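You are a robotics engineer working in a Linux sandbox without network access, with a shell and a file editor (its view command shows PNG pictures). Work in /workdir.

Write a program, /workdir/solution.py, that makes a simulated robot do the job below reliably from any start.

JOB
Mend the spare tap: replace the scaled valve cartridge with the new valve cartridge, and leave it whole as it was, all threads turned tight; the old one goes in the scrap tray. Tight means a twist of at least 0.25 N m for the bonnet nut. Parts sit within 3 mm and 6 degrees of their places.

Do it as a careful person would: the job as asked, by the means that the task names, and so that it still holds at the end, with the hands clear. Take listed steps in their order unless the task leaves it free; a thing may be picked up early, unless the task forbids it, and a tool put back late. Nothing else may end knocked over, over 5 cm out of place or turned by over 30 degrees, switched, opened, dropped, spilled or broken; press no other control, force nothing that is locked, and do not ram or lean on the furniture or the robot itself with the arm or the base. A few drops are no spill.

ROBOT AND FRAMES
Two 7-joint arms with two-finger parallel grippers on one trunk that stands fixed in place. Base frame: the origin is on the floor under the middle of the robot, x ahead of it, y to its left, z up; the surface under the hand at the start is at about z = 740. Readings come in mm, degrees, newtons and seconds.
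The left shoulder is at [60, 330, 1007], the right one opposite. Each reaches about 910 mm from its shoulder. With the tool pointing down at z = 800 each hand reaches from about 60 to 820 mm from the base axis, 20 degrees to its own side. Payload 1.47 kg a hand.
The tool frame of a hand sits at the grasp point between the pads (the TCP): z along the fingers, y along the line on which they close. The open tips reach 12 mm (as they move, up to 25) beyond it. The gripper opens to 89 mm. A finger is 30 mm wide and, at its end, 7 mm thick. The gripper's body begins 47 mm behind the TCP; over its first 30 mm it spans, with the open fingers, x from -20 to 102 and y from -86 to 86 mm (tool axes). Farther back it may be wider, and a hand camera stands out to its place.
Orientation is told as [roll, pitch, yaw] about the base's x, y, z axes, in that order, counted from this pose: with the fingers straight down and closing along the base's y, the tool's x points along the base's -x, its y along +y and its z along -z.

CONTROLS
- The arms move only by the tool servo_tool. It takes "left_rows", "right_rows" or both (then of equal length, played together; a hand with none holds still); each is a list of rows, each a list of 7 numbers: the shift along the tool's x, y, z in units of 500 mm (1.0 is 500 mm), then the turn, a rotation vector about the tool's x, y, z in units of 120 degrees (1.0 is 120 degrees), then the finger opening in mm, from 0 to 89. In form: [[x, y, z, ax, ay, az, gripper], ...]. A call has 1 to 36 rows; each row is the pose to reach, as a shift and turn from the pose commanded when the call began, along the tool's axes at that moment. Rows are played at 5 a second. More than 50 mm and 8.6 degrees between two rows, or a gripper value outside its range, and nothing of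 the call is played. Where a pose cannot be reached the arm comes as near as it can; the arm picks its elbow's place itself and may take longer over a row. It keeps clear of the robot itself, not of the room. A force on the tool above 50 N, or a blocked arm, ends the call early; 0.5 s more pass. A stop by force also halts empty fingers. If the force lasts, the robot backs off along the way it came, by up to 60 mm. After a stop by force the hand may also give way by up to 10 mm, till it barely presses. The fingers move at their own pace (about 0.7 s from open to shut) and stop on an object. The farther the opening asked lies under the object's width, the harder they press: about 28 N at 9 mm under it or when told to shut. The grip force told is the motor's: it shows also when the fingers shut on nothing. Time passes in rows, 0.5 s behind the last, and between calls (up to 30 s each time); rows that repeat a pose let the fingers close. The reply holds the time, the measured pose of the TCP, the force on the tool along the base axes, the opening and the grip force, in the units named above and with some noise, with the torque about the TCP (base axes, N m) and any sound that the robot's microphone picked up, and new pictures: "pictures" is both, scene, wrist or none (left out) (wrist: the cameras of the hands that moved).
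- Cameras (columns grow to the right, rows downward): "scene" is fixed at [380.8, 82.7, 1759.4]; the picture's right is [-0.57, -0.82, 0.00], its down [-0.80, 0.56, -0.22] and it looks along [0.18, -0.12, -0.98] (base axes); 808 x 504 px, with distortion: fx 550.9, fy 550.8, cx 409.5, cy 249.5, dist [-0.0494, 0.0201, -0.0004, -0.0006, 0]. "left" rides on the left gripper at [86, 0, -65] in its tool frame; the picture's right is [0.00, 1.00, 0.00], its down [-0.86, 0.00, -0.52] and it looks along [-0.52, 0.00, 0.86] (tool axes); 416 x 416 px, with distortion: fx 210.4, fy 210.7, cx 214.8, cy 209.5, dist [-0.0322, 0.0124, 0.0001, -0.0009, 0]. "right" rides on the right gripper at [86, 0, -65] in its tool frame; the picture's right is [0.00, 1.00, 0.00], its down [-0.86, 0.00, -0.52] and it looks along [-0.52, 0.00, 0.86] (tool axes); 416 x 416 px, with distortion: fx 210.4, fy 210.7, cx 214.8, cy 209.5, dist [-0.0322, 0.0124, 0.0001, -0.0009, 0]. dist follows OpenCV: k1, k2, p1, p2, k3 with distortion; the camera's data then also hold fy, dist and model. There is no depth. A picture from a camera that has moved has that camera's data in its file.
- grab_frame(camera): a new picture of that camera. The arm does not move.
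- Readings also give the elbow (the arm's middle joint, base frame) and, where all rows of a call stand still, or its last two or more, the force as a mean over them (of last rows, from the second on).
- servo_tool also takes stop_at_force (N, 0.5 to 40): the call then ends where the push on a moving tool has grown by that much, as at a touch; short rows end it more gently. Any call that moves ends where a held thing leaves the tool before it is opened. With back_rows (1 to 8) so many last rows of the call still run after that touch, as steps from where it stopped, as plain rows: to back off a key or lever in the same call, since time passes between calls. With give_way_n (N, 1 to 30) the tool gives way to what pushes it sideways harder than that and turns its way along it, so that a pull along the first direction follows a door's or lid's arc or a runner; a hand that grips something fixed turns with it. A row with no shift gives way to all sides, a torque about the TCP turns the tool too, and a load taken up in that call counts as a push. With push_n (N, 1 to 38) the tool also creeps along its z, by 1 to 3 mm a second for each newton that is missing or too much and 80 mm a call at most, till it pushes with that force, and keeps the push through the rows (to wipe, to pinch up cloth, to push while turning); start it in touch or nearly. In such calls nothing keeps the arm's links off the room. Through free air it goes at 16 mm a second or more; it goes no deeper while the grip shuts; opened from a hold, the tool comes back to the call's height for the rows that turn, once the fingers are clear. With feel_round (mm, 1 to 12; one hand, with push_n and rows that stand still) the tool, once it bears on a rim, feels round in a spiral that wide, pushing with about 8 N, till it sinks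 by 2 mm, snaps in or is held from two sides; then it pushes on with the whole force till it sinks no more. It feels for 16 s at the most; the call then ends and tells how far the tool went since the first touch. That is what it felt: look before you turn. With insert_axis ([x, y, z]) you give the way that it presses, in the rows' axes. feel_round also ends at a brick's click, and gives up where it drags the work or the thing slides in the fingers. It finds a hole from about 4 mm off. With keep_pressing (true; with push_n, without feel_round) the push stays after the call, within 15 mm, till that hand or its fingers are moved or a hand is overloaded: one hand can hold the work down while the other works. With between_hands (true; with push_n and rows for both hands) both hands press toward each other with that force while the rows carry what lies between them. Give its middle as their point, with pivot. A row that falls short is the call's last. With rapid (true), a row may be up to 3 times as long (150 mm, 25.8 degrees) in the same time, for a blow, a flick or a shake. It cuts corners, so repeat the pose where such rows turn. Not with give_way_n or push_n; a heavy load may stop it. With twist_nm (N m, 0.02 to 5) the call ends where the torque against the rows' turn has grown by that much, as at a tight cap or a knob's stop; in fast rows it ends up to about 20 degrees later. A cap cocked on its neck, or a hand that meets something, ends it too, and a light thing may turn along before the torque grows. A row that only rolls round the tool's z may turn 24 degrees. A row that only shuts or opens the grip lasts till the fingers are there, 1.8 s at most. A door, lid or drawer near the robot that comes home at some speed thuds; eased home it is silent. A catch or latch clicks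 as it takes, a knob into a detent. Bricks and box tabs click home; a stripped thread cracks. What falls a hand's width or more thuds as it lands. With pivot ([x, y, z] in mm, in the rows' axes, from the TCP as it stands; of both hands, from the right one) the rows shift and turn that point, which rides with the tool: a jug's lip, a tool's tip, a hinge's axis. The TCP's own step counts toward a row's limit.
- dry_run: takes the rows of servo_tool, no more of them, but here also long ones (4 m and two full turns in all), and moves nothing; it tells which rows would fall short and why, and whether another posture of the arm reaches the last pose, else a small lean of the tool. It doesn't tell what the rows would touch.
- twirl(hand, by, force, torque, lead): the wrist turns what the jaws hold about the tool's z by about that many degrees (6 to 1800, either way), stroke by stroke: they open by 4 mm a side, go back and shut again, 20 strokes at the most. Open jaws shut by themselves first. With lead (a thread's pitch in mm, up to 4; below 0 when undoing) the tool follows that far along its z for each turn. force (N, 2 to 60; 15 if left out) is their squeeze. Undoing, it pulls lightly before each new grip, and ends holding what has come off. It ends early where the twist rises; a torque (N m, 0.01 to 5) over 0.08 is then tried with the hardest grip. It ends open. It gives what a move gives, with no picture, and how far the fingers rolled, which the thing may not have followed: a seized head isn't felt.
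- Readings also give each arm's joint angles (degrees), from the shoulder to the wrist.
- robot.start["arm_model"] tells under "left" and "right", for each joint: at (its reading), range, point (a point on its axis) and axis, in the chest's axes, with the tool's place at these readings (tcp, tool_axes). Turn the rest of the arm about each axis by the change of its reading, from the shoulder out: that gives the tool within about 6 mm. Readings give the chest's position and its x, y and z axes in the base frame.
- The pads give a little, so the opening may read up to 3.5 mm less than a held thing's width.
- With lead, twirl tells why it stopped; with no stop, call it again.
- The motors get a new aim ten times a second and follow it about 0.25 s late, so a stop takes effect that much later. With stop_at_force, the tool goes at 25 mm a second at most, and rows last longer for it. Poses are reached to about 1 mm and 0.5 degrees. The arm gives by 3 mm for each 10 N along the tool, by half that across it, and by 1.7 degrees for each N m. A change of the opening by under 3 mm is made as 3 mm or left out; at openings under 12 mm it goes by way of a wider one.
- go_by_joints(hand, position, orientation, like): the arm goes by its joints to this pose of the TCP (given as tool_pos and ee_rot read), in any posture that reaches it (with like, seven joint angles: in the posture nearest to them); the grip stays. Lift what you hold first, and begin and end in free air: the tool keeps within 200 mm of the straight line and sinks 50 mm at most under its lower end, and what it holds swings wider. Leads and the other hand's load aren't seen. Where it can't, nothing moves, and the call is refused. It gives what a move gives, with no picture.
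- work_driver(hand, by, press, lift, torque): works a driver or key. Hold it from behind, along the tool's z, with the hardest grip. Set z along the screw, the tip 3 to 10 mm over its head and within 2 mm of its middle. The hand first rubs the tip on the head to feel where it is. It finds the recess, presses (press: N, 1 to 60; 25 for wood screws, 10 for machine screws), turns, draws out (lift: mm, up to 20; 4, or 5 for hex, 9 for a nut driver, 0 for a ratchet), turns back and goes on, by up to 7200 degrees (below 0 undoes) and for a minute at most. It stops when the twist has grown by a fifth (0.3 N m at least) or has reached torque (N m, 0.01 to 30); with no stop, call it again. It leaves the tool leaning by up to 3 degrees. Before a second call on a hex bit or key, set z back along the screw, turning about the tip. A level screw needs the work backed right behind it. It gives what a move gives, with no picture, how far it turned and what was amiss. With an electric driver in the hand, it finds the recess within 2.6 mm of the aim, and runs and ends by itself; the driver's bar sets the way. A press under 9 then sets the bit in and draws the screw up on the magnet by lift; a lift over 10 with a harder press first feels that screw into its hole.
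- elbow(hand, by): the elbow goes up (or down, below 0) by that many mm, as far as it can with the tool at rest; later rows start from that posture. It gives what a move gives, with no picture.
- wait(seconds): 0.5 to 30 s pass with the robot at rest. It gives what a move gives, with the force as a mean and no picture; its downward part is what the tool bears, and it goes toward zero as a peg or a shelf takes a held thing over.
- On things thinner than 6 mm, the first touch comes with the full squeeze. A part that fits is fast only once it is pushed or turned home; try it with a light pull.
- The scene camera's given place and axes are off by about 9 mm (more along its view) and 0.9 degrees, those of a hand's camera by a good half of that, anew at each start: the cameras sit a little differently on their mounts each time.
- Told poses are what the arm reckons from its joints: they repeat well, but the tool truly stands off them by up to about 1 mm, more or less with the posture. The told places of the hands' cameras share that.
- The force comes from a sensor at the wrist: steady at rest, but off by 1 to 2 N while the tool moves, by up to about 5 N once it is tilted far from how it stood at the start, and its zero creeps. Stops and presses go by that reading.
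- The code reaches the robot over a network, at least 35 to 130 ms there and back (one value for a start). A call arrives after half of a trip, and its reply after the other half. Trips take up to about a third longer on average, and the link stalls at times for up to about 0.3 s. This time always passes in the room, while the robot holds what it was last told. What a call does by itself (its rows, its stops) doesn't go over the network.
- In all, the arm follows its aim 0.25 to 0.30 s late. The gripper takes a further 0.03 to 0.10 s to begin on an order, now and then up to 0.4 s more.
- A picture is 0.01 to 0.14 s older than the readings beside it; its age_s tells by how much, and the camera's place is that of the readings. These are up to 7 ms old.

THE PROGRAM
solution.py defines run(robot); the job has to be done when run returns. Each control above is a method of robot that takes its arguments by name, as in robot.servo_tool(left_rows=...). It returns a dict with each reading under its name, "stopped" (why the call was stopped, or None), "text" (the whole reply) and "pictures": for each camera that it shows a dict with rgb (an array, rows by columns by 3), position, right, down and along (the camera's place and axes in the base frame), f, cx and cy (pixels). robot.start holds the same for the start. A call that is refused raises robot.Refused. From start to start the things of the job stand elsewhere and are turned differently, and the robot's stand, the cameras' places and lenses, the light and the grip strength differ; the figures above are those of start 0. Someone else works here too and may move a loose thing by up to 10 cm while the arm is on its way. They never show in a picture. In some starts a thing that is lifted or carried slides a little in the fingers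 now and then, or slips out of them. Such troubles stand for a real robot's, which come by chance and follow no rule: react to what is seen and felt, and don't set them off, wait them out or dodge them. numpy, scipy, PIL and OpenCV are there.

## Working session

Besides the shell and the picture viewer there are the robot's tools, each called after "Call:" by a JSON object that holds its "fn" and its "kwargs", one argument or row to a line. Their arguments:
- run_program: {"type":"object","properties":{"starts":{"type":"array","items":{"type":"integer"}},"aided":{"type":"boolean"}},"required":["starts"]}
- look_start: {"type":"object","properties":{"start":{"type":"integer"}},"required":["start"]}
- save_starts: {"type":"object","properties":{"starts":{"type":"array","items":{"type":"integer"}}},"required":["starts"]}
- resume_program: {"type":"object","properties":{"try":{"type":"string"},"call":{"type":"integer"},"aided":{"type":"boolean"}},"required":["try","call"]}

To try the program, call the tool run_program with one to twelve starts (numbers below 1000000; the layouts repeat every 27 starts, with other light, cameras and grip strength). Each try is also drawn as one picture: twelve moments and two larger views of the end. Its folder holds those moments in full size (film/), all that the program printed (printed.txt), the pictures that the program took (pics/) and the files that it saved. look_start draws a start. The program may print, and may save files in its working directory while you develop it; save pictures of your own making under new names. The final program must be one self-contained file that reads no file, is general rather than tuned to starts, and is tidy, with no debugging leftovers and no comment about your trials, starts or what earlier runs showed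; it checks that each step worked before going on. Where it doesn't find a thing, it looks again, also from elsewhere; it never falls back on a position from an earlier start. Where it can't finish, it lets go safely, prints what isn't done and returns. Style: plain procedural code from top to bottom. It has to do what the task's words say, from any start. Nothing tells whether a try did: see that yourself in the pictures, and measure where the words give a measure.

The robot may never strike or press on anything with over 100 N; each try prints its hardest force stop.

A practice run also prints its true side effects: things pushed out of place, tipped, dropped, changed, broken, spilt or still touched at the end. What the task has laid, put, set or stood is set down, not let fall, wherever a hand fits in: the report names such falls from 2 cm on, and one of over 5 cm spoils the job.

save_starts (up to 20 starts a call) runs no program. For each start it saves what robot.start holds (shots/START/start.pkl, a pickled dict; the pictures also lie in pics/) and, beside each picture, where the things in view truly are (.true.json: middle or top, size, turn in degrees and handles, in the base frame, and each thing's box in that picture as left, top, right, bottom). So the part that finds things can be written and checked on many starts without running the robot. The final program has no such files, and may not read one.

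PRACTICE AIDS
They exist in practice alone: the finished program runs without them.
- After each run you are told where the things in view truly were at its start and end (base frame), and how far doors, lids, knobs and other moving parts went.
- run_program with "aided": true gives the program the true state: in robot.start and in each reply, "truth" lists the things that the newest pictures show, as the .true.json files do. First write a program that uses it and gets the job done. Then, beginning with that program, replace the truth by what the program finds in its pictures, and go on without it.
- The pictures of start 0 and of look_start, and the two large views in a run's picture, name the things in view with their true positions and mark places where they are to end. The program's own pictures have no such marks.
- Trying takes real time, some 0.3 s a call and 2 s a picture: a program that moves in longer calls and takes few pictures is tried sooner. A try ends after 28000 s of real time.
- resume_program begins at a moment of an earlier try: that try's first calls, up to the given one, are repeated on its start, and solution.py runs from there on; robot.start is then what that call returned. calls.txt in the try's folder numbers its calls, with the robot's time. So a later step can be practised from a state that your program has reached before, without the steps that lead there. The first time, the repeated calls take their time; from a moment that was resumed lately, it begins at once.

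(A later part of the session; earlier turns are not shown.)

```bash
cd /workdir/dev; cat p1_see.py
```

```text
"""Mend the spare tap: head off, nut off, old cartridge to scrap, new cartridge, nut and head on.

Lengths are in mm, angles in degrees, places in the base frame. A hand's pose is
(point, yaw, tilt); with a positive tilt the fingers lean toward the camera's side.
A thing's pose is (middle, frame); a part's frame has its z toward the part's top.
"""
import itertools

import cv2
import numpy as np
from scipy.spatial.transform import Rotation

TABLE = 740.0
UP = np.array([0.0, 0.0, 1.0])
CAMERA_PLACE = np.array([86.3, 0.0, -64.8])
CAMERA_AXES = np.array([[0, 1, 0], [-0.856, 0, -0.517], [-0.517, 0, 0.856]]).T

# The middle of the tap's plate, from the tap's axis: x runs toward the spout.
PLATE_MIDDLE = np.array([30.0, 5.0, 0.0])
# half: half of the length and width; top: height of the rim; floor: height of what bears things.
OBLONGS = {'plate': dict(half=np.array([85.0, 68]), top=TABLE + 12, floor=TABLE + 16),
           'tray': dict(half=np.array([60.0, 75]), top=TABLE + 30, floor=TABLE + 4),
           'spares': dict(half=np.array([112.5, 135]), top=TABLE + 12, floor=TABLE + 4)}

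# seat: height of the part's middle in the tap; hold: how far above its middle it is gripped;
# drums: (radius, from, to) along its axis; rings: (radius, height) of circles on its ends.
# engaged: how near to its seat it goes without force.
PARTS = {
    'head': dict(radius=25.5, length=58, seat=TABLE + 87, engaged=12, hold=10, opening=72,
                 drums=[(25.5, -29, 26)], rings=[(10.7, 29), (24, 29), (21, -29)]),
    'nut': dict(radius=20, length=29, seat=TABLE + 81.5, engaged=6, hold=11, opening=60,
                drums=[(19.7, -14.5, 14.5)], rings=[(4.6, 14.5), (16, -14.5)]),
    'old': dict(radius=12.5, length=56, seat=TABLE + 80, engaged=4, hold=21, opening=50,
                drums=[(12.3, -28, 11), (3.6, 18, 28)], rings=[]),
    'new': dict(radius=12.5, length=56, seat=TABLE + 80, engaged=4, hold=21, opening=50,
                drums=[(12.3, -28, 11), (3.6, 18, 28)], rings=[]),
}
# Colours as (log red/green, log blue/green).
COLOURS = {'head': (-0.4, 0.5), 'nut': (0.24, -0.96), 'old': (0.06, -0.21), 'new': (-0.57, 0.55),
           'plate': (-0.25, 0.24), 'tray': (0.82, -0.04), 'spares': (-0.16, 0.06),
           'mat': (-0.36, -0.11), 'wood': (0.16, -0.28)}
LABELS = {'head': 'tap head', 'nut': 'bonnet nut', 'old': 'old cartridge', 'new': 'new cartridge',
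          'plate': 'tap', 'tray': 'scrap tray'}
# The least score of a fit that counts as seeing the thing, and the score that no other part gets in its stead.
SEEN = {'head': 0.5, 'nut': 0.95, 'old': 0.65, 'new': 1.0, 'plate': 1.0, 'tray': 1.1, 'spares': 1.0, 'pads': 0.65}
SURE = 1.0

SHOULDERS = {'left': np.array([60.0, 330, 1007]), 'right': np.array([60.0, -330, 1007])}
HOMES = {'left': (np.array([550.0, 450, 1090]), -60), 'right': (np.array([550.0, -450, 1090]), 60)}
OTHER = {'left': 'right', 'right': 'left'}
BENCH = np.array([620.0, -80, TABLE])
HOVER = TABLE + 160
STAND_OFF = (-40, -115)
LIFT = 70        # a hand goes sideways only this high over where it grips or lets go
FINGER_TIP = 25
TIPPING = -30    # a grip with this tilt tips a part up by a quarter turn when the tilt goes to 60
SLACK = 15
PITCH = 1.5
TIGHT = 0.35

readings = {}    # the robot's latest readings
state = {}       # the robot, the grips, the cameras' places, the map of the bench
things = {}      # name: (middle, frame) of the tap's plate, the trays and each part lying loose
held = {}        # hand: (name, offset and frame in the tool's frame, width)
mounted = set()  # the parts that are on the tap
fallen = set()   # the parts that have fallen and have not been set down since
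missing = {}     # name: where it was last known to be


class Setback(Exception):
    """Something went wrong that another attempt may mend."""


class Failure(Exception):
    """The job can't be finished."""


# ---------------------------------------------------------------- geometry

def turned(axis, angle):
    return Rotation.from_rotvec(np.asarray(axis, float) * angle, degrees=True).as_matrix()


def tool_frame(yaw, tilt=0.0, roll=0.0):
    return Rotation.from_euler('xyz', [roll, tilt, yaw], degrees=True).as_matrix() @ np.diag([-1.0, 1, -1])


def toward(angle):
    return np.array([np.cos(np.radians(angle)), np.sin(np.radians(angle)), 0.0])


def bearing(vector):
    return np.degrees(np.arctan2(vector[1], vector[0]))


def at_height(point, z):
    return np.array([point[0], point[1], z], float)


def apart(a, b):
    return np.hypot(a[0] - b[0], a[1] - b[1])


def steps(span, step):
    count = int(np.ceil(span / step - 1e-6))
    return np.arange(-count, count + 1) * step


def lattice(*ticks):
    return np.stack(np.meshgrid(*ticks, indexing='ij'), -1).astype(float)


# ---------------------------------------------------------------- pictures

def prepare(picture, place, axes, fixed=False):
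    """A picture with its camera's pose, its colours and its edge tensors at two blurs."""
    logs = np.log(picture['rgb'].astype(np.float32) + 12)
    slopes = {}
    for blur in (0.7, 2.0):
        soft = cv2.GaussianBlur(logs, (0, 0), blur) * (blur + 0.7) / 8
        dx, dy = cv2.Sobel(soft, -1, 1, 0), cv2.Sobel(soft, -1, 0, 1)
        slopes[blur] = np.dstack([(dx * dx).sum(2), (dx * dy).sum(2), (dy * dy).sum(2)])
    logs = cv2.GaussianBlur(logs, (0, 0), 1.0)
    return dict(picture, place=np.asarray(place, float), axes=axes, fixed=fixed, logs=logs, slopes=slopes,
                tint=logs[..., [0, 2]] - logs[..., 1:2], likeness={}, unhidden=np.ones(logs.shape[:2], np.float32))


def project(view, points):
    local = ((points - view['place']) @ view['axes']).astype(np.float32)
    depth = np.maximum(local[..., 2], 1)
    x, y = local[..., 0] / depth, local[..., 1] / depth
    k1, k2, p1, p2, k3 = map(float, view.get('dist', np.zeros(5)))
    r2 = np.minimum(x * x + y * y, 3)
    bend = 1 + r2 * (k1 + r2 * (k2 + r2 * k3))
    column = (x * bend + 2 * p1 * x * y + p2 * (r2 + 2 * x * x)) * view['f'] + view['cx']
    row = (y * bend + p1 * (r2 + 2 * y * y) + 2 * p2 * x * y) * view.get('fy', view['f']) + view['cy']
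    return np.stack([column, row], -1).astype(np.float32)


def sample(image, pixels):
    return cv2.remap(image, pixels.astype(np.float32), None, cv2.INTER_LINEAR)


def likeness(view, name):
    """How near each pixel is to a thing's colour, from 0 to 1."""
    if name not in view['likeness']:
        gap = np.linalg.norm(view['tint'] - np.float32(COLOURS[name]), axis=2)
        view['likeness'][name] = np.clip(1.2 - gap / (0.5 if name in ('head', 'nut', 'new') else 0.3), 0, 1)
    return view['likeness'][name]


def arc(radius, z, start, end):
    angles = np.linspace(start, end, 3 + int(abs(end - start) * np.sqrt(radius)))
    return np.stack([radius * np.cos(angles), radius * np.sin(angles), np.full_like(angles, z)], 1)


def oblong(middle, half):
    corners = np.array([[1, 1, 0], [-1, 1, 0], [-1, -1, 0], [1, -1, 0], [1, 1, 0]]) * [*half, 0] + middle
    return [np.linspace(a, b, 3 + int(np.linalg.norm(b - a) / 8)) for a, b in zip(corners, corners[1:])]


def outline(name, eye):
    """A thing's edges as seen from eye, in its own frame: those that bound its colour, and others."""
    if name in OBLONGS:
        label = oblong([30, -47.5, 0], [31.5, 8.5]) if name == 'plate' else []
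        return oblong(np.zeros(3), OBLONGS[name]['half']), label
    if name == 'pads':
        return [], [line for y in (-44.5, 44.5) for line in (np.linspace([-15, y, 9], [-15, y, -15], 12),
                                                             np.linspace([-13, y, 11], [11, y, 11], 12))]
    part, facing = PARTS[name], np.arctan2(eye[1], eye[0])
    border, marks = [], []
    for radius, low, high in part['drums']:
        lines = border if name != 'head' and not border else marks
        half = np.arccos(min(1.0, radius / max(np.hypot(eye[0], eye[1]), 1e-6)))
        for z, seen in ((low, eye[2] < low), (high, eye[2] > high)):
            if seen:
                lines.append(arc(radius, z, facing + half, facing + 2 * np.pi - half))
            if half > 0 and (radius > 5 or z > low):
                (marks if seen else lines).append(arc(radius, z, facing - half, facing + half))
        if half > 0:
            for side in (facing - half, facing + half):
                lines.append(np.linspace(arc(radius, low, side, side)[0], arc(radius, high, side, side)[0],
                                         2 + int((high - low) / 4)))
    for radius, z in part['rings']:
        if eye[2] / z > 1.5:
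            (border if name == 'head' and radius < 12 else marks).append(arc(radius, z, 0, 2 * np.pi))
    if name == 'nut' and np.hypot(eye[0], eye[1]) < -0.45 * eye[2]:
        marks.append(arc(4.6, 12, 0, 2 * np.pi))
    return border, marks


def shown_mean(values, weight):
    """The mean over the points that show, scaled down if they are few."""
    return (values * weight).sum(1) / np.maximum(weight.sum(1), 0.6 * weight.shape[1])


def rate(view, name, middles, frame, blur):
    """How well a thing at each of these places suits the picture's edges and colours, from 0 to 2."""
    anchor = middles.mean(0)
    border, marks = outline(name, frame.T @ (view['place'] - anchor))
    starts, ends = (np.concatenate([line[cut] for line in border + marks]) @ frame.T
                    for cut in (np.s_[:-1], np.s_[1:]))
    along = project(view, anchor + ends) - project(view, anchor + starts)
    tx, ty = (along / (np.linalg.norm(along, axis=1, keepdims=True) + 1e-6)).T
    pixels = project(view, middles[:, None] + (starts + ends) / 2)
    xx, xy, yy = np.moveaxis(sample(view['slopes'][blur], pixels), 2, 0)
    across = np.abs(xx * ty * ty - 2 * xy * tx * ty + yy * tx * tx)
    edge = np.maximum(np.sqrt(across) - np.sqrt(np.abs(xx + yy - across)), 0)
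    weight = sample(view['unhidden'], pixels) if name in OBLONGS else np.ones_like(edge)
    score = shown_mean(edge / (edge + 0.06), weight)
    count = sum(len(line) - 1 for line in border)
    if count:
        rim, normal = pixels[:, :count], np.stack([-ty, tx], 1)[:count]
        outward = np.sign(((rim[0] - rim[0].mean(0)) * normal).sum(1, keepdims=True)) * normal
        outward *= (3.5 if name in PARTS else 8) * view['f'] / np.linalg.norm(view['place'] - anchor)
        like = likeness(view, name)
        score += shown_mean(sample(like, rim - outward) - sample(like, rim + outward), weight[:, :count])
    if name == 'new':
        stem = project(view, middles[:, None] + np.outer([19, 22, 25], frame[:, 2]))
        score += 0.25 * sample(likeness(view, 'nut'), stem).mean(1)
    return score


def fit(views, name, middle, frame, spans, turn=0.0, about=UP, axes=np.eye(3)):
    """The best (score, middle, frame) within spans along axes and within turn round about."""
    step = 2.5 * np.linalg.norm(views[0]['place'] - middle) / views[0]['f']
    swing = np.degrees(step / (22 if name in PARTS else 75))
    for blur in (2.0, 2.0, 0.7, 0.7, 0.7):
        middles = middle + lattice(*(steps(span, step) for span in spans)).reshape(-1, 3) @ axes.T
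        frames = [turned(about, angle) @ frame for angle in steps(turn, swing)]
        scores = np.mean([[rate(view, name, middles, each, blur) for each in frames] for view in views], 0)
        which, where = np.unravel_index(scores.argmax(), scores.shape)
        middle, frame = middles[where], frames[which]
        spans, turn = np.minimum(spans, step), min(turn, swing)
        step, swing = step / 2, swing / 2
    return float(scores.max()), middle, frame


def peaks(values, points, count, gap):
    """The points of the highest values, at least gap apart."""
    values, found = values.copy(), []
    while len(found) < count and values.max() > 0:
        found.append(points[np.unravel_index(values.argmax(), values.shape)])
        values[np.linalg.norm(points - found[-1], axis=-1) < gap] = 0
    return found


def patches(view, name, around, span, count):
    """Where a thing's colour shows within span of around, if its middle is at that height."""
    size = PARTS[name]['radius'] / 2 if name in PARTS else 40
    points = lattice(steps(span, 4), steps(span, 4), [0])[:, :, 0] + around
    like = sample(likeness(view, name), project(view, points + UP * (29 if name == 'head' else 0)))
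    like = cv2.GaussianBlur(like, (0, 0), size / 4) - cv2.GaussianBlur(like, (0, 0), size * 0.6)
    return peaks(like - 0.03, points, count, size * 3)
```

```bash
cd /workdir/dev; cat p2_move.py
```

```text
# ---------------------------------------------------------------- the arms

def call(control, **arguments):
    reply = getattr(state['robot'], control)(**arguments)
    readings.update(reply)
    return reply


def arm_bearing(hand, point):
    return bearing(point - SHOULDERS[hand])


def wrist_turn(hand, point, yaw):
    """The wrist's turn: 180 with the camera away from the shoulder, its stops near 0 and 360."""
    return (yaw - arm_bearing(hand, point)) % 360


def pose(hand):
    point = np.array(readings[hand + '_tool_pos'], float)
    _, tilt, yaw = readings[hand + '_ee_rot']
    return point, arm_bearing(hand, point) + wrist_turn(hand, point, yaw), tilt


def hand_frame(hand):
    roll, tilt, yaw = readings[hand + '_ee_rot']
    return tool_frame(yaw, tilt, roll)


def height(hand):
    return readings[hand + '_tool_pos'][2]


def force(hand):
    return np.array(readings[hand + '_contact_force'], float)


def spare_reach(hand, points, yaw, tilt):
    """How far the arm is from being stretched at these poses; below 0 it can't be there."""
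    fingers = tool_frame(yaw, tilt)[:, 2]
    back = SHOULDERS[hand] - (points - 247 * fingers)
    sideways = back - (back @ fingers)[..., None] * fingers
    span = np.linalg.norm(back - 76 * sideways / np.linalg.norm(sideways, axis=-1, keepdims=True), axis=-1)
    return np.minimum(643 - span, span - 250)


def play(hand, rows, **options):
    """Plays rows of (point, frame, opening), and notices if a held part has been lost."""
    point, frame = pose(hand)[0], hand_frame(hand)
    table = np.array([[*frame.T @ (goal - point) / 500,
                       *Rotation.from_matrix(frame.T @ axes).as_rotvec(degrees=True) / 120, opening]
                      for goal, axes, opening in rows])
    reply = call('servo_tool', **{hand + '_rows': table.tolist()}, **options)
    state['opening'][hand] = rows[-1][2]
    if hand in held and readings[hand + '_width'] < held[hand][3] - 8:
        name = held.pop(hand)[0]
        if apart(pose(hand)[0], tap_point()) < 20:
            mounted.add(name)
        else:
            missing[name] = pose(hand)[0]
            fallen.add(name)
        raise Setback(f'the {LABELS[name]} slipped out of the fingers')
    return reply


def set_opening(hand, opening):
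    if abs(state['opening'][hand] - opening) > 1:
        play(hand, [(pose(hand)[0], hand_frame(hand), opening)])


def nudge(hand, shift, turn=0.0, pace=40.0, **options):
    """Shifts the hand's aim, by at most pace in a row, and turns it about the vertical."""
    point, frame, shift = pose(hand)[0], hand_frame(hand), np.asarray(shift, float)
    count = max(1, int(np.ceil(np.linalg.norm(shift) / pace)))
    rows = [(point + shift * k / count, turned(UP, turn * k / count) @ frame, state['opening'][hand])
            for k in range(1, count + 1)]
    return play(hand, rows + rows[-1:], **options)


def yield_sideways(hand, rise=0.0):
    """A small step up or down that also gives way to sideways forces."""
    return nudge(hand, at_height(np.clip(0.25 * (force(hand) - state['tare']), -1.5, 1.5), rise))


def lower(hand, z):
    """Goes slowly straight down to z, or until a touch is felt twice at the same height."""
    for _ in range(6):
        before = height(hand)
        stopped = nudge(hand, UP * max(z - before, -80), pace=2.5, stop_at_force=3.5)['stopped']
        if before - height(hand) < 1 if stopped else before - z < 80:
            break


def between(start, goal):
    """Poses on the straight way from start to goal, one for each row."""
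    count = max(1, int(np.ceil(max(np.linalg.norm(goal[0] - start[0]) / 40,
                                   (abs(goal[1] - start[1]) + abs(goal[2] - start[2])) / 7.5))))
    return [tuple(a + (b - a) * k / count for a, b in zip(start, goal)) for k in range(1, count + 1)]


def rise(hand):
    if height(hand) < TABLE + 340:
        nudge(hand, UP * (TABLE + 350 - height(hand)))


def take_home_posture(hand):
    """Goes by the joints to the hand's place, in the posture that has the most reach."""
    point, yaw = HOMES[hand]
    side = 1 if hand == 'right' else -1
    like = [side * arm_bearing(hand, point), 10, 0, 85, 0, 85, side * (180 - wrist_turn(hand, point, yaw))]
    call('go_by_joints', hand=hand, position=point.tolist(), orientation=[0, 0, yaw], like=list(map(float, like)))


def move(hand, point, yaw, tilt=0.0, within=5.0):
    """Goes straight to a pose through free air; an arm that falls short or has flipped its wrist is set right."""
    goal = (point, arm_bearing(hand, point) + wrist_turn(hand, point, yaw), tilt)
    for _ in range(5):
        way = between(pose(hand), goal)[:20]
        reply = play(hand, [(p, tool_frame(y, t), state['opening'][hand]) for p, y, t in way])
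        if reply['stopped'] or np.linalg.norm(force(hand)) > 12:
            raise Setback(f'the {hand} hand met something')
        off = np.linalg.norm(pose(hand)[0] - point)
        askew = Rotation.from_matrix(hand_frame(hand).T @ tool_frame(yaw, tilt)).magnitude()
        if off < within and np.degrees(askew) < max(within / 2, 0.4):
            break
    if off > 5 or np.degrees(askew) > 3 or tilt == 0 and readings[hand + '_joint angles'][5] < 0:
        rise(hand)
        take_home_posture(hand)
        raise Setback(f'the {hand} arm got into a cramped posture')


# ---------------------------------------------------------------- keeping clear

def tap_yaw():
    return bearing(things['plate'][1][:, 0])


def tap_point(x=0.0, y=0.0, z=HOVER):
    middle, frame = things['plate']
    return at_height(middle + frame @ (state['axis'] + [x, y, 0]), z)


def tap_balls():
    """Balls (x, y, z, radius) that cover the tap's body, the parts on it and its spout."""
    top = [(70, 28), (90, 28)] if 'head' in mounted else [(70, 23), (85, 24)] if mounted else [(65, 22)]
    local = [(0, 0, *ball) for ball in ((25, 28), (50, 28), *top)] + [(x, 0, 30, 16) for x in (40, 60, 80)]
    local += [(80, y, z, 9) for y, low in ((0, 50), (70, 150)) for z in range(low, 171, 15)]
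    local += [(80, 35 - 35 * np.cos(a), 170 + 35 * np.sin(a), 9) for a in np.linspace(0, np.pi, 9)]
    return np.array([[*tap_point(x, y, TABLE + z), radius] for x, y, z, radius in local])


def obstacles(skip=None):
    """Balls that cover the tap, the rims of its plate and of the trays, and the loose parts."""
    balls = list(tap_balls()) if 'plate' in things else [[*BENCH - 500 * UP, 0]]
    for name, (middle, frame) in things.items():
        if name in OBLONGS:
            rim = np.concatenate(oblong(-2 * UP, OBLONGS[name]['half'] - 2))
            balls += [[*middle + frame @ point, 2] for point in rim]
        elif name != skip:
            end = frame[:, 2] * max(PARTS[name]['length'] / 2 - 0.7 * PARTS[name]['radius'], 0)
            balls += [[*middle + end * side, PARTS[name]['radius'] * 1.1] for side in (-1, 0, 1)]
    return np.array(balls)


def hand_boxes(opening, load=None):
    """Boxes (middle, half size) in the tool's frame that cover the hand and what it holds."""
    side = opening / 2
    boxes = [([0, 0, 7], [16, side + 8, 18]), ([0, 0, -22], [18, side + 25, 13]), ([0, 0, -58], [20, side + 46, 23]),
             ([0, 0, -104], [40, 55, 57]), ([-49, 0, -103], [11, 40, 25]), ([74, 0, -70], [36, 30, 26]),
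             ([0, 0, -230], [55, 55, 70])]
    if load:
        part, along = PARTS[load[0]], np.abs(load[2][:, 2])
        boxes.append((load[1], along * part['length'] / 2 + np.sqrt(np.abs(1 - along ** 2)) * part['radius']))
    return np.array(boxes, float)


def clearance(points, yaw, tilt, boxes, balls):
    """The least gap between the hand at each of these points and the obstacles."""
    local = (balls[:, :3] - np.asarray(points)[..., None, :]) @ tool_frame(yaw, tilt)
    outside = np.maximum(np.abs(local[..., None, :] - boxes[:, 0]) - boxes[:, 1], 0)
    return (np.linalg.norm(outside, axis=-1).min(-1) - balls[:, 3]).min(-1)


def in_bounds(point, yaw, tilt):
    """Whether the hand keeps near the job's things; farther out there may be a wall or the leaflet."""
    places = np.array(list(state['places'].values()))
    places[:, 0] = np.maximum(places[:, 0], np.median(places[:, 0]))
    ends = point + np.array([[0, 0, 25], [110, 0, -44], [0, 90, -58], [0, -90, -58]]) @ tool_frame(yaw, tilt).T
    beyond = ends - places[np.abs(places[:, 1] - ends[:, 1:2]).argmin(1)]
    return beyond[:, 0].max() < 160 and np.abs(beyond[:, 1]).max() < 340


def travel(hand, point, yaw, tilt=0.0):
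    """Goes to a pose by the shortest way that keeps clear, after the other hand has withdrawn."""
    if state['busy'] == OTHER[hand]:
        rest(OTHER[hand])
    state['busy'] = hand
    start, goal = pose(hand), (point, arm_bearing(hand, point) + wrist_turn(hand, point, yaw), tilt)
    boxes, balls = hand_boxes(readings[hand + '_width'], held.get(hand)), obstacles()
    routes = [[goal]]
    top = max(start[0][2], point[2])
    for z in sorted({top, max(top, HOVER), max(top, TABLE + 290)}):
        halfway = (start[0] + point) / 2
        detours = [halfway + far * toward(angle) for far in (70, 140, 220) for angle in range(0, 360, 45)]
        for via in [halfway] + [each for each in detours if in_bounds(each, 0, 0)]:
            up, over = (at_height(start[0], z), *start[1:]), (at_height(point, z), *goal[1:])
            for turn_by in (start, goal):
                middle = (at_height(via, z), *turn_by[1:])
                routes += [[middle, goal], [up, middle, over, goal]]

    def length(route):
        return sum(np.linalg.norm(b[0] - a[0]) + 10 for a, b in zip([start] + route, route))

    def gap(route):
        poses = [each for a, b in zip([start] + route, route) for each in between(a, b)]
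        for each in poses[:-1]:
            if spare_reach(hand, *each) < 0 or not 12 < each[1] - arm_bearing(hand, each[0]) < 348:
                return -99
        return min(clearance(*each, boxes, balls) for each in poses)

    wanted = min(25, clearance(*start, boxes, balls) - 2, clearance(*goal, boxes, balls) - 2)
    routes.sort(key=length)
    route = next((each for each in routes if gap(each) >= wanted), None) or max(routes, key=gap)
    if gap(route) < min(wanted, 5):
        raise Setback(f'no clear way for the {hand} hand')
    for each in route:
        if len(between(pose(hand), each)) > 1 or np.linalg.norm(pose(hand)[0] - each[0]) > 2:
            move(hand, *each)


def rest(hand):
    """Withdraws a hand to its place high at the side."""
    if state['busy'] == hand:
        travel(hand, *HOMES[hand])
        state['busy'] = None
        take_home_posture(hand)


# ---------------------------------------------------------------- finding things

def look(camera):
    picture = call('grab_frame', camera=camera)['pictures'][camera]
    if camera == 'scene':
        axes = np.stack([picture[key] for key in ('right', 'down', 'along')], 1)
        return prepare(picture, picture['position'], axes, fixed=True)
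    point, frame = pose(camera)[0], hand_frame(camera)
    view = prepare(picture, point + frame @ state['lens'][camera], frame @ CAMERA_AXES)
    boxes = hand_boxes(readings[camera + '_width'], held.get(camera))
    for middle, half in (*boxes[:3], *boxes[7:]):
        corners = point + (middle + half * lattice(*[(-1, 1)] * 3).reshape(-1, 3)) @ frame.T
        cv2.fillConvexPoly(view['unhidden'], cv2.convexHull(project(view, corners).astype(np.int32)), 0)
    return view


def calibrate(hand):
    """Learns where a hand's camera truly sits from how it shows the open finger pads."""
    set_opening(hand, 89)
    point, yaw = HOMES[hand]
    for turn in (0, 0.5, 1):
        if turn:
            travel(hand, point, yaw * (1 + turn))
        frame = hand_frame(hand)
        view = look(hand)
        score, seen, _ = fit([view], 'pads', pose(hand)[0], frame, [13, 13, 13], axes=frame)
        if score > SEEN['pads']:
            state['lens'][hand] = CAMERA_PLACE - frame.T @ (seen - pose(hand)[0])
            view['place'] = pose(hand)[0] + frame @ state['lens'][hand]
            return view
    raise Failure(f'the {hand} camera does not show the fingers')


def overviews():
    """Pictures of the whole bench, from one place after another."""
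    for hand in HOMES:
        rest(hand)
        set_opening(hand, 89)
    yield look('scene')
    for hand, y in (('right', -40), ('right', -340), ('left', 240)):
        travel(hand, np.array([560.0, y, TABLE + 340]), 180, 30)
        yield look(hand)


def search(view, name, around=BENCH, span=520):
    """The best fit of the plate, a tray or the new cartridge in its holder, among the patches of its colour."""
    if name in OBLONGS:
        places = patches(view, name, at_height(around, OBLONGS[name]['top']), span, 4)
        fits = [fit([view], name, place, np.eye(3), [55, 55, 0], 180 if name == 'plate' else 90) for place in places]
    else:
        standing = at_height(around, OBLONGS['spares']['floor'] + PARTS[name]['length'] / 2)
        places = [place for place in patches(view, name, standing, span, 4) if apart(place, things['plate'][0]) > 90]
        fits = [fit([view], name, place, np.eye(3), [15, 15, 0]) for place in places]
    return max(fits, key=lambda found: found[0], default=(0, None, None))


def find_on_bench(name, views=()):
    for view in itertools.chain(views, overviews()):
        score, middle, frame = search(view, name)
        if score > SEEN[name]:
            things[name] = middle, frame
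            missing.pop(name, None)
            return view
    raise Failure(f'the {LABELS[name]} was not found')


def find_tap(views=()):
    """Finds the tap's plate; while the head is on, it tells which end of the plate is which."""
    view = find_on_bench('plate', views)
    if 'head' in mounted:
        middle, frame = things['plate']
        things['plate'] = middle, max((frame, turned(UP, 180) @ frame), key=lambda each: fit(
            [view], 'head', at_height(middle - each @ PLATE_MIDDLE, PARTS['head']['seat']), np.eye(3), [8, 8, 0])[0])


def map_bench(views):
    """For a lattice of spots: how deep each lies within the mat and within the bare bench top."""
    spots = lattice(np.arange(200, 900, 5), np.arange(-600, 600, 5), [TABLE])[:, :, 0]

    def depth(*names):
        seen = np.max([sample(likeness(view, name), project(view, spots)) for view in views for name in names], 0)
        mask = cv2.morphologyEx((seen > 0.65).astype(np.uint8), cv2.MORPH_CLOSE, np.ones((3, 3), np.uint8))
        return 5 * cv2.distanceTransform(np.pad(mask, 1), cv2.DIST_L2, 5)[1:-1:4, 1:-1:4].ravel()

    state['bench'] = spots[::4, ::4].reshape(-1, 3), depth('mat'), depth('mat', 'wood')


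def lies_in(name, point, margin=0.0):
    """Whether a point is over the plate or a tray, by a margin from its rim."""
    middle, frame = things[name]
    return bool((np.abs((frame.T @ (point - middle))[:2]) < OBLONGS[name]['half'] - margin).all())


def floor_at(point):
    return next((OBLONGS[name]['floor'] for name in OBLONGS if name in things and lies_in(name, point)), TABLE)


def floors_near(point, distance):
    return {floor_at(point + distance * toward(angle)) for angle in range(0, 360, 45)}


def viewpoint(hand, target, distance, unlike=None):
    """A pose with the target well in the camera's view, turned away from the yaw unlike."""
    boxes, balls = hand_boxes(89), obstacles()
    options = []
    for tilt, extra, turn in itertools.product((0, 30), (0, 70, 150), range(45, 316, 30)):
        yaw = arm_bearing(hand, target) + turn
        sight = CAMERA_PLACE + (distance + extra) * np.array([-0.4, 0, 0.92])
        point = target - tool_frame(yaw, tilt) @ sight
        if spare_reach(hand, point, yaw, tilt) > 0 and 30 < wrist_turn(hand, point, yaw) < 330 \
                and in_bounds(point, yaw, tilt) and clearance(point, yaw, tilt, boxes, balls) > 25:
            swing = abs(turn - 180) / 4 if unlike is None else 2 * abs(abs((yaw - unlike + 180) % 360 - 180) - 120)
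            options.append((extra + 2 * tilt + swing, (point, yaw, tilt)))
    return min(options, key=lambda option: option[0], default=(0, None))[1]


def view_of(target, distance, count=1):
    """Up to count pictures of a place from different sides, by whichever hand gets there."""
    for hand in sorted(HOMES, key=lambda each: apart(SHOULDERS[each], target) - 150 * (each == state['busy'])):
        views, place = [], viewpoint(hand, target, distance)
        while place and len(views) < count:
            set_opening(hand, 89)
            travel(hand, *place)
            views.append(look(hand))
            place = viewpoint(hand, target, distance, place[1])
        if views:
            return views
    return []


def study(views, name, place, span):
    """The best fit of a part near a place: standing, lying or upside down, but not within the tap."""
    part, tap = PARTS[name], tap_balls()
    ways = [(part['length'] / 2, np.eye(3), 0)]
    ways += [(part['radius'], turned(UP, angle) @ turned([0, 1, 0], 90), 45) for angle in (0, 90, 180, 270)]
    if name in ('head', 'nut'):
        ways.append((part['length'] / 2, turned([0, 1, 0], 180), 0))
    fits = [fit(views, name, at_height(place, floor + z), frame, [span, span, 0], turn)
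            for floor in floors_near(place, 15) for z, frame, turn in ways]
    fits = [found for found in fits if (np.linalg.norm(tap[:, :3] - found[1], axis=1) > tap[:, 3]).all()]
    return max(fits, key=lambda found: found[0], default=(0, place, None))


def changes(view, before):
    """Places where the bench differs between two pictures of the fixed camera."""
    gap = view['logs'] - before['logs']
    gap = np.linalg.norm(gap - np.median(gap, (0, 1)), axis=2)
    points = lattice(steps(330, 4), steps(560, 4), [18])[:, :, 0] + BENCH
    return peaks(cv2.GaussianBlur(sample(gap, project(view, points)), (0, 0), 3) - 0.08, points, 10, 50)


def parts_near(point, distance):
    """The loose parts within a distance of a point, the nearest first."""
    gaps = {name: apart(things[name][0], point) for name in PARTS if name in things}
    return [name for name in sorted(gaps, key=gaps.get) if gaps[name] < distance]


def measure_trays(point):
    """Takes a close look at the trays that are near a point."""
    for name, around in (('tray', things['tray'][0]), ('spares', state['places']['new'])):
        if apart(point, around) < np.hypot(*OBLONGS[name]['half']) + 70 and (name == 'tray' or name not in things):
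            for view in view_of(around, 330):
                found = fit([view], name, at_height(around, OBLONGS[name]['top']), np.eye(3), [60, 60, 0], 90)
                if found[0] > SEEN[name]:
                    things[name] = found[1:]


def sightings(view, name, tried):
    """Close looks at the places of an overview where a missing part may be, the likeliest first."""
    changed = changes(view, state['first view']) if view['fixed'] else []
    guesses = [study([view], name, place, 25) for place in patches(view, name, BENCH + 20 * UP, 520, 3) + changed]
    doubts = [0.4 * len(parts_near(place, 20)) + 0.15 * lies_in('plate', place) + apart(place, missing[name]) / 2000
              - score for score, place, _ in guesses]
    found, limit = [], len(tried) + (6 if view['fixed'] else 2)
    for index in np.argsort(doubts):
        place = guesses[index][1]
        views = view_of(place, 200, 2) if all(apart(place, each) > 30 for each in tried) else []
        if not views:
            continue
        tried.append(place)
        score, middle, _ = study(views, name, place, 45)
        plain = any(apart(middle, each) < 35 for each in changed) and not parts_near(middle, 30)
        least = min(SEEN[name] + 0.12 * lies_in('plate', middle), SURE) if plain else SURE
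        if score > least:
            found.append((score, middle, views))
        if score > min(least + 0.25, SURE + 0.1) or len(tried) == limit:
            break
    return found


def locate(name):
    """Finds a part that has been moved or has fallen, how it lies, and the parts that it may have pushed."""
    tried = []
    found = next(filter(None, (sightings(view, name, tried) for view in overviews())), None)
    if found is None:
        raise Failure(f'the {LABELS[name]} was not found')
    _, place, views = max(found, key=lambda sighting: sighting[0])
    for other in parts_near(place, 90):
        score, middle, frame = fit(views, other, *things[other], [45, 45, 0])
        if score > SURE:
            things[other] = middle, frame
        if apart(things[other][0], place) < PARTS[name]['radius'] + 12:
            missing[other] = things.pop(other)[0]
    measure_trays(place)
    things[name] = study(views, name, place, 25)[1:]
    del missing[name]
```

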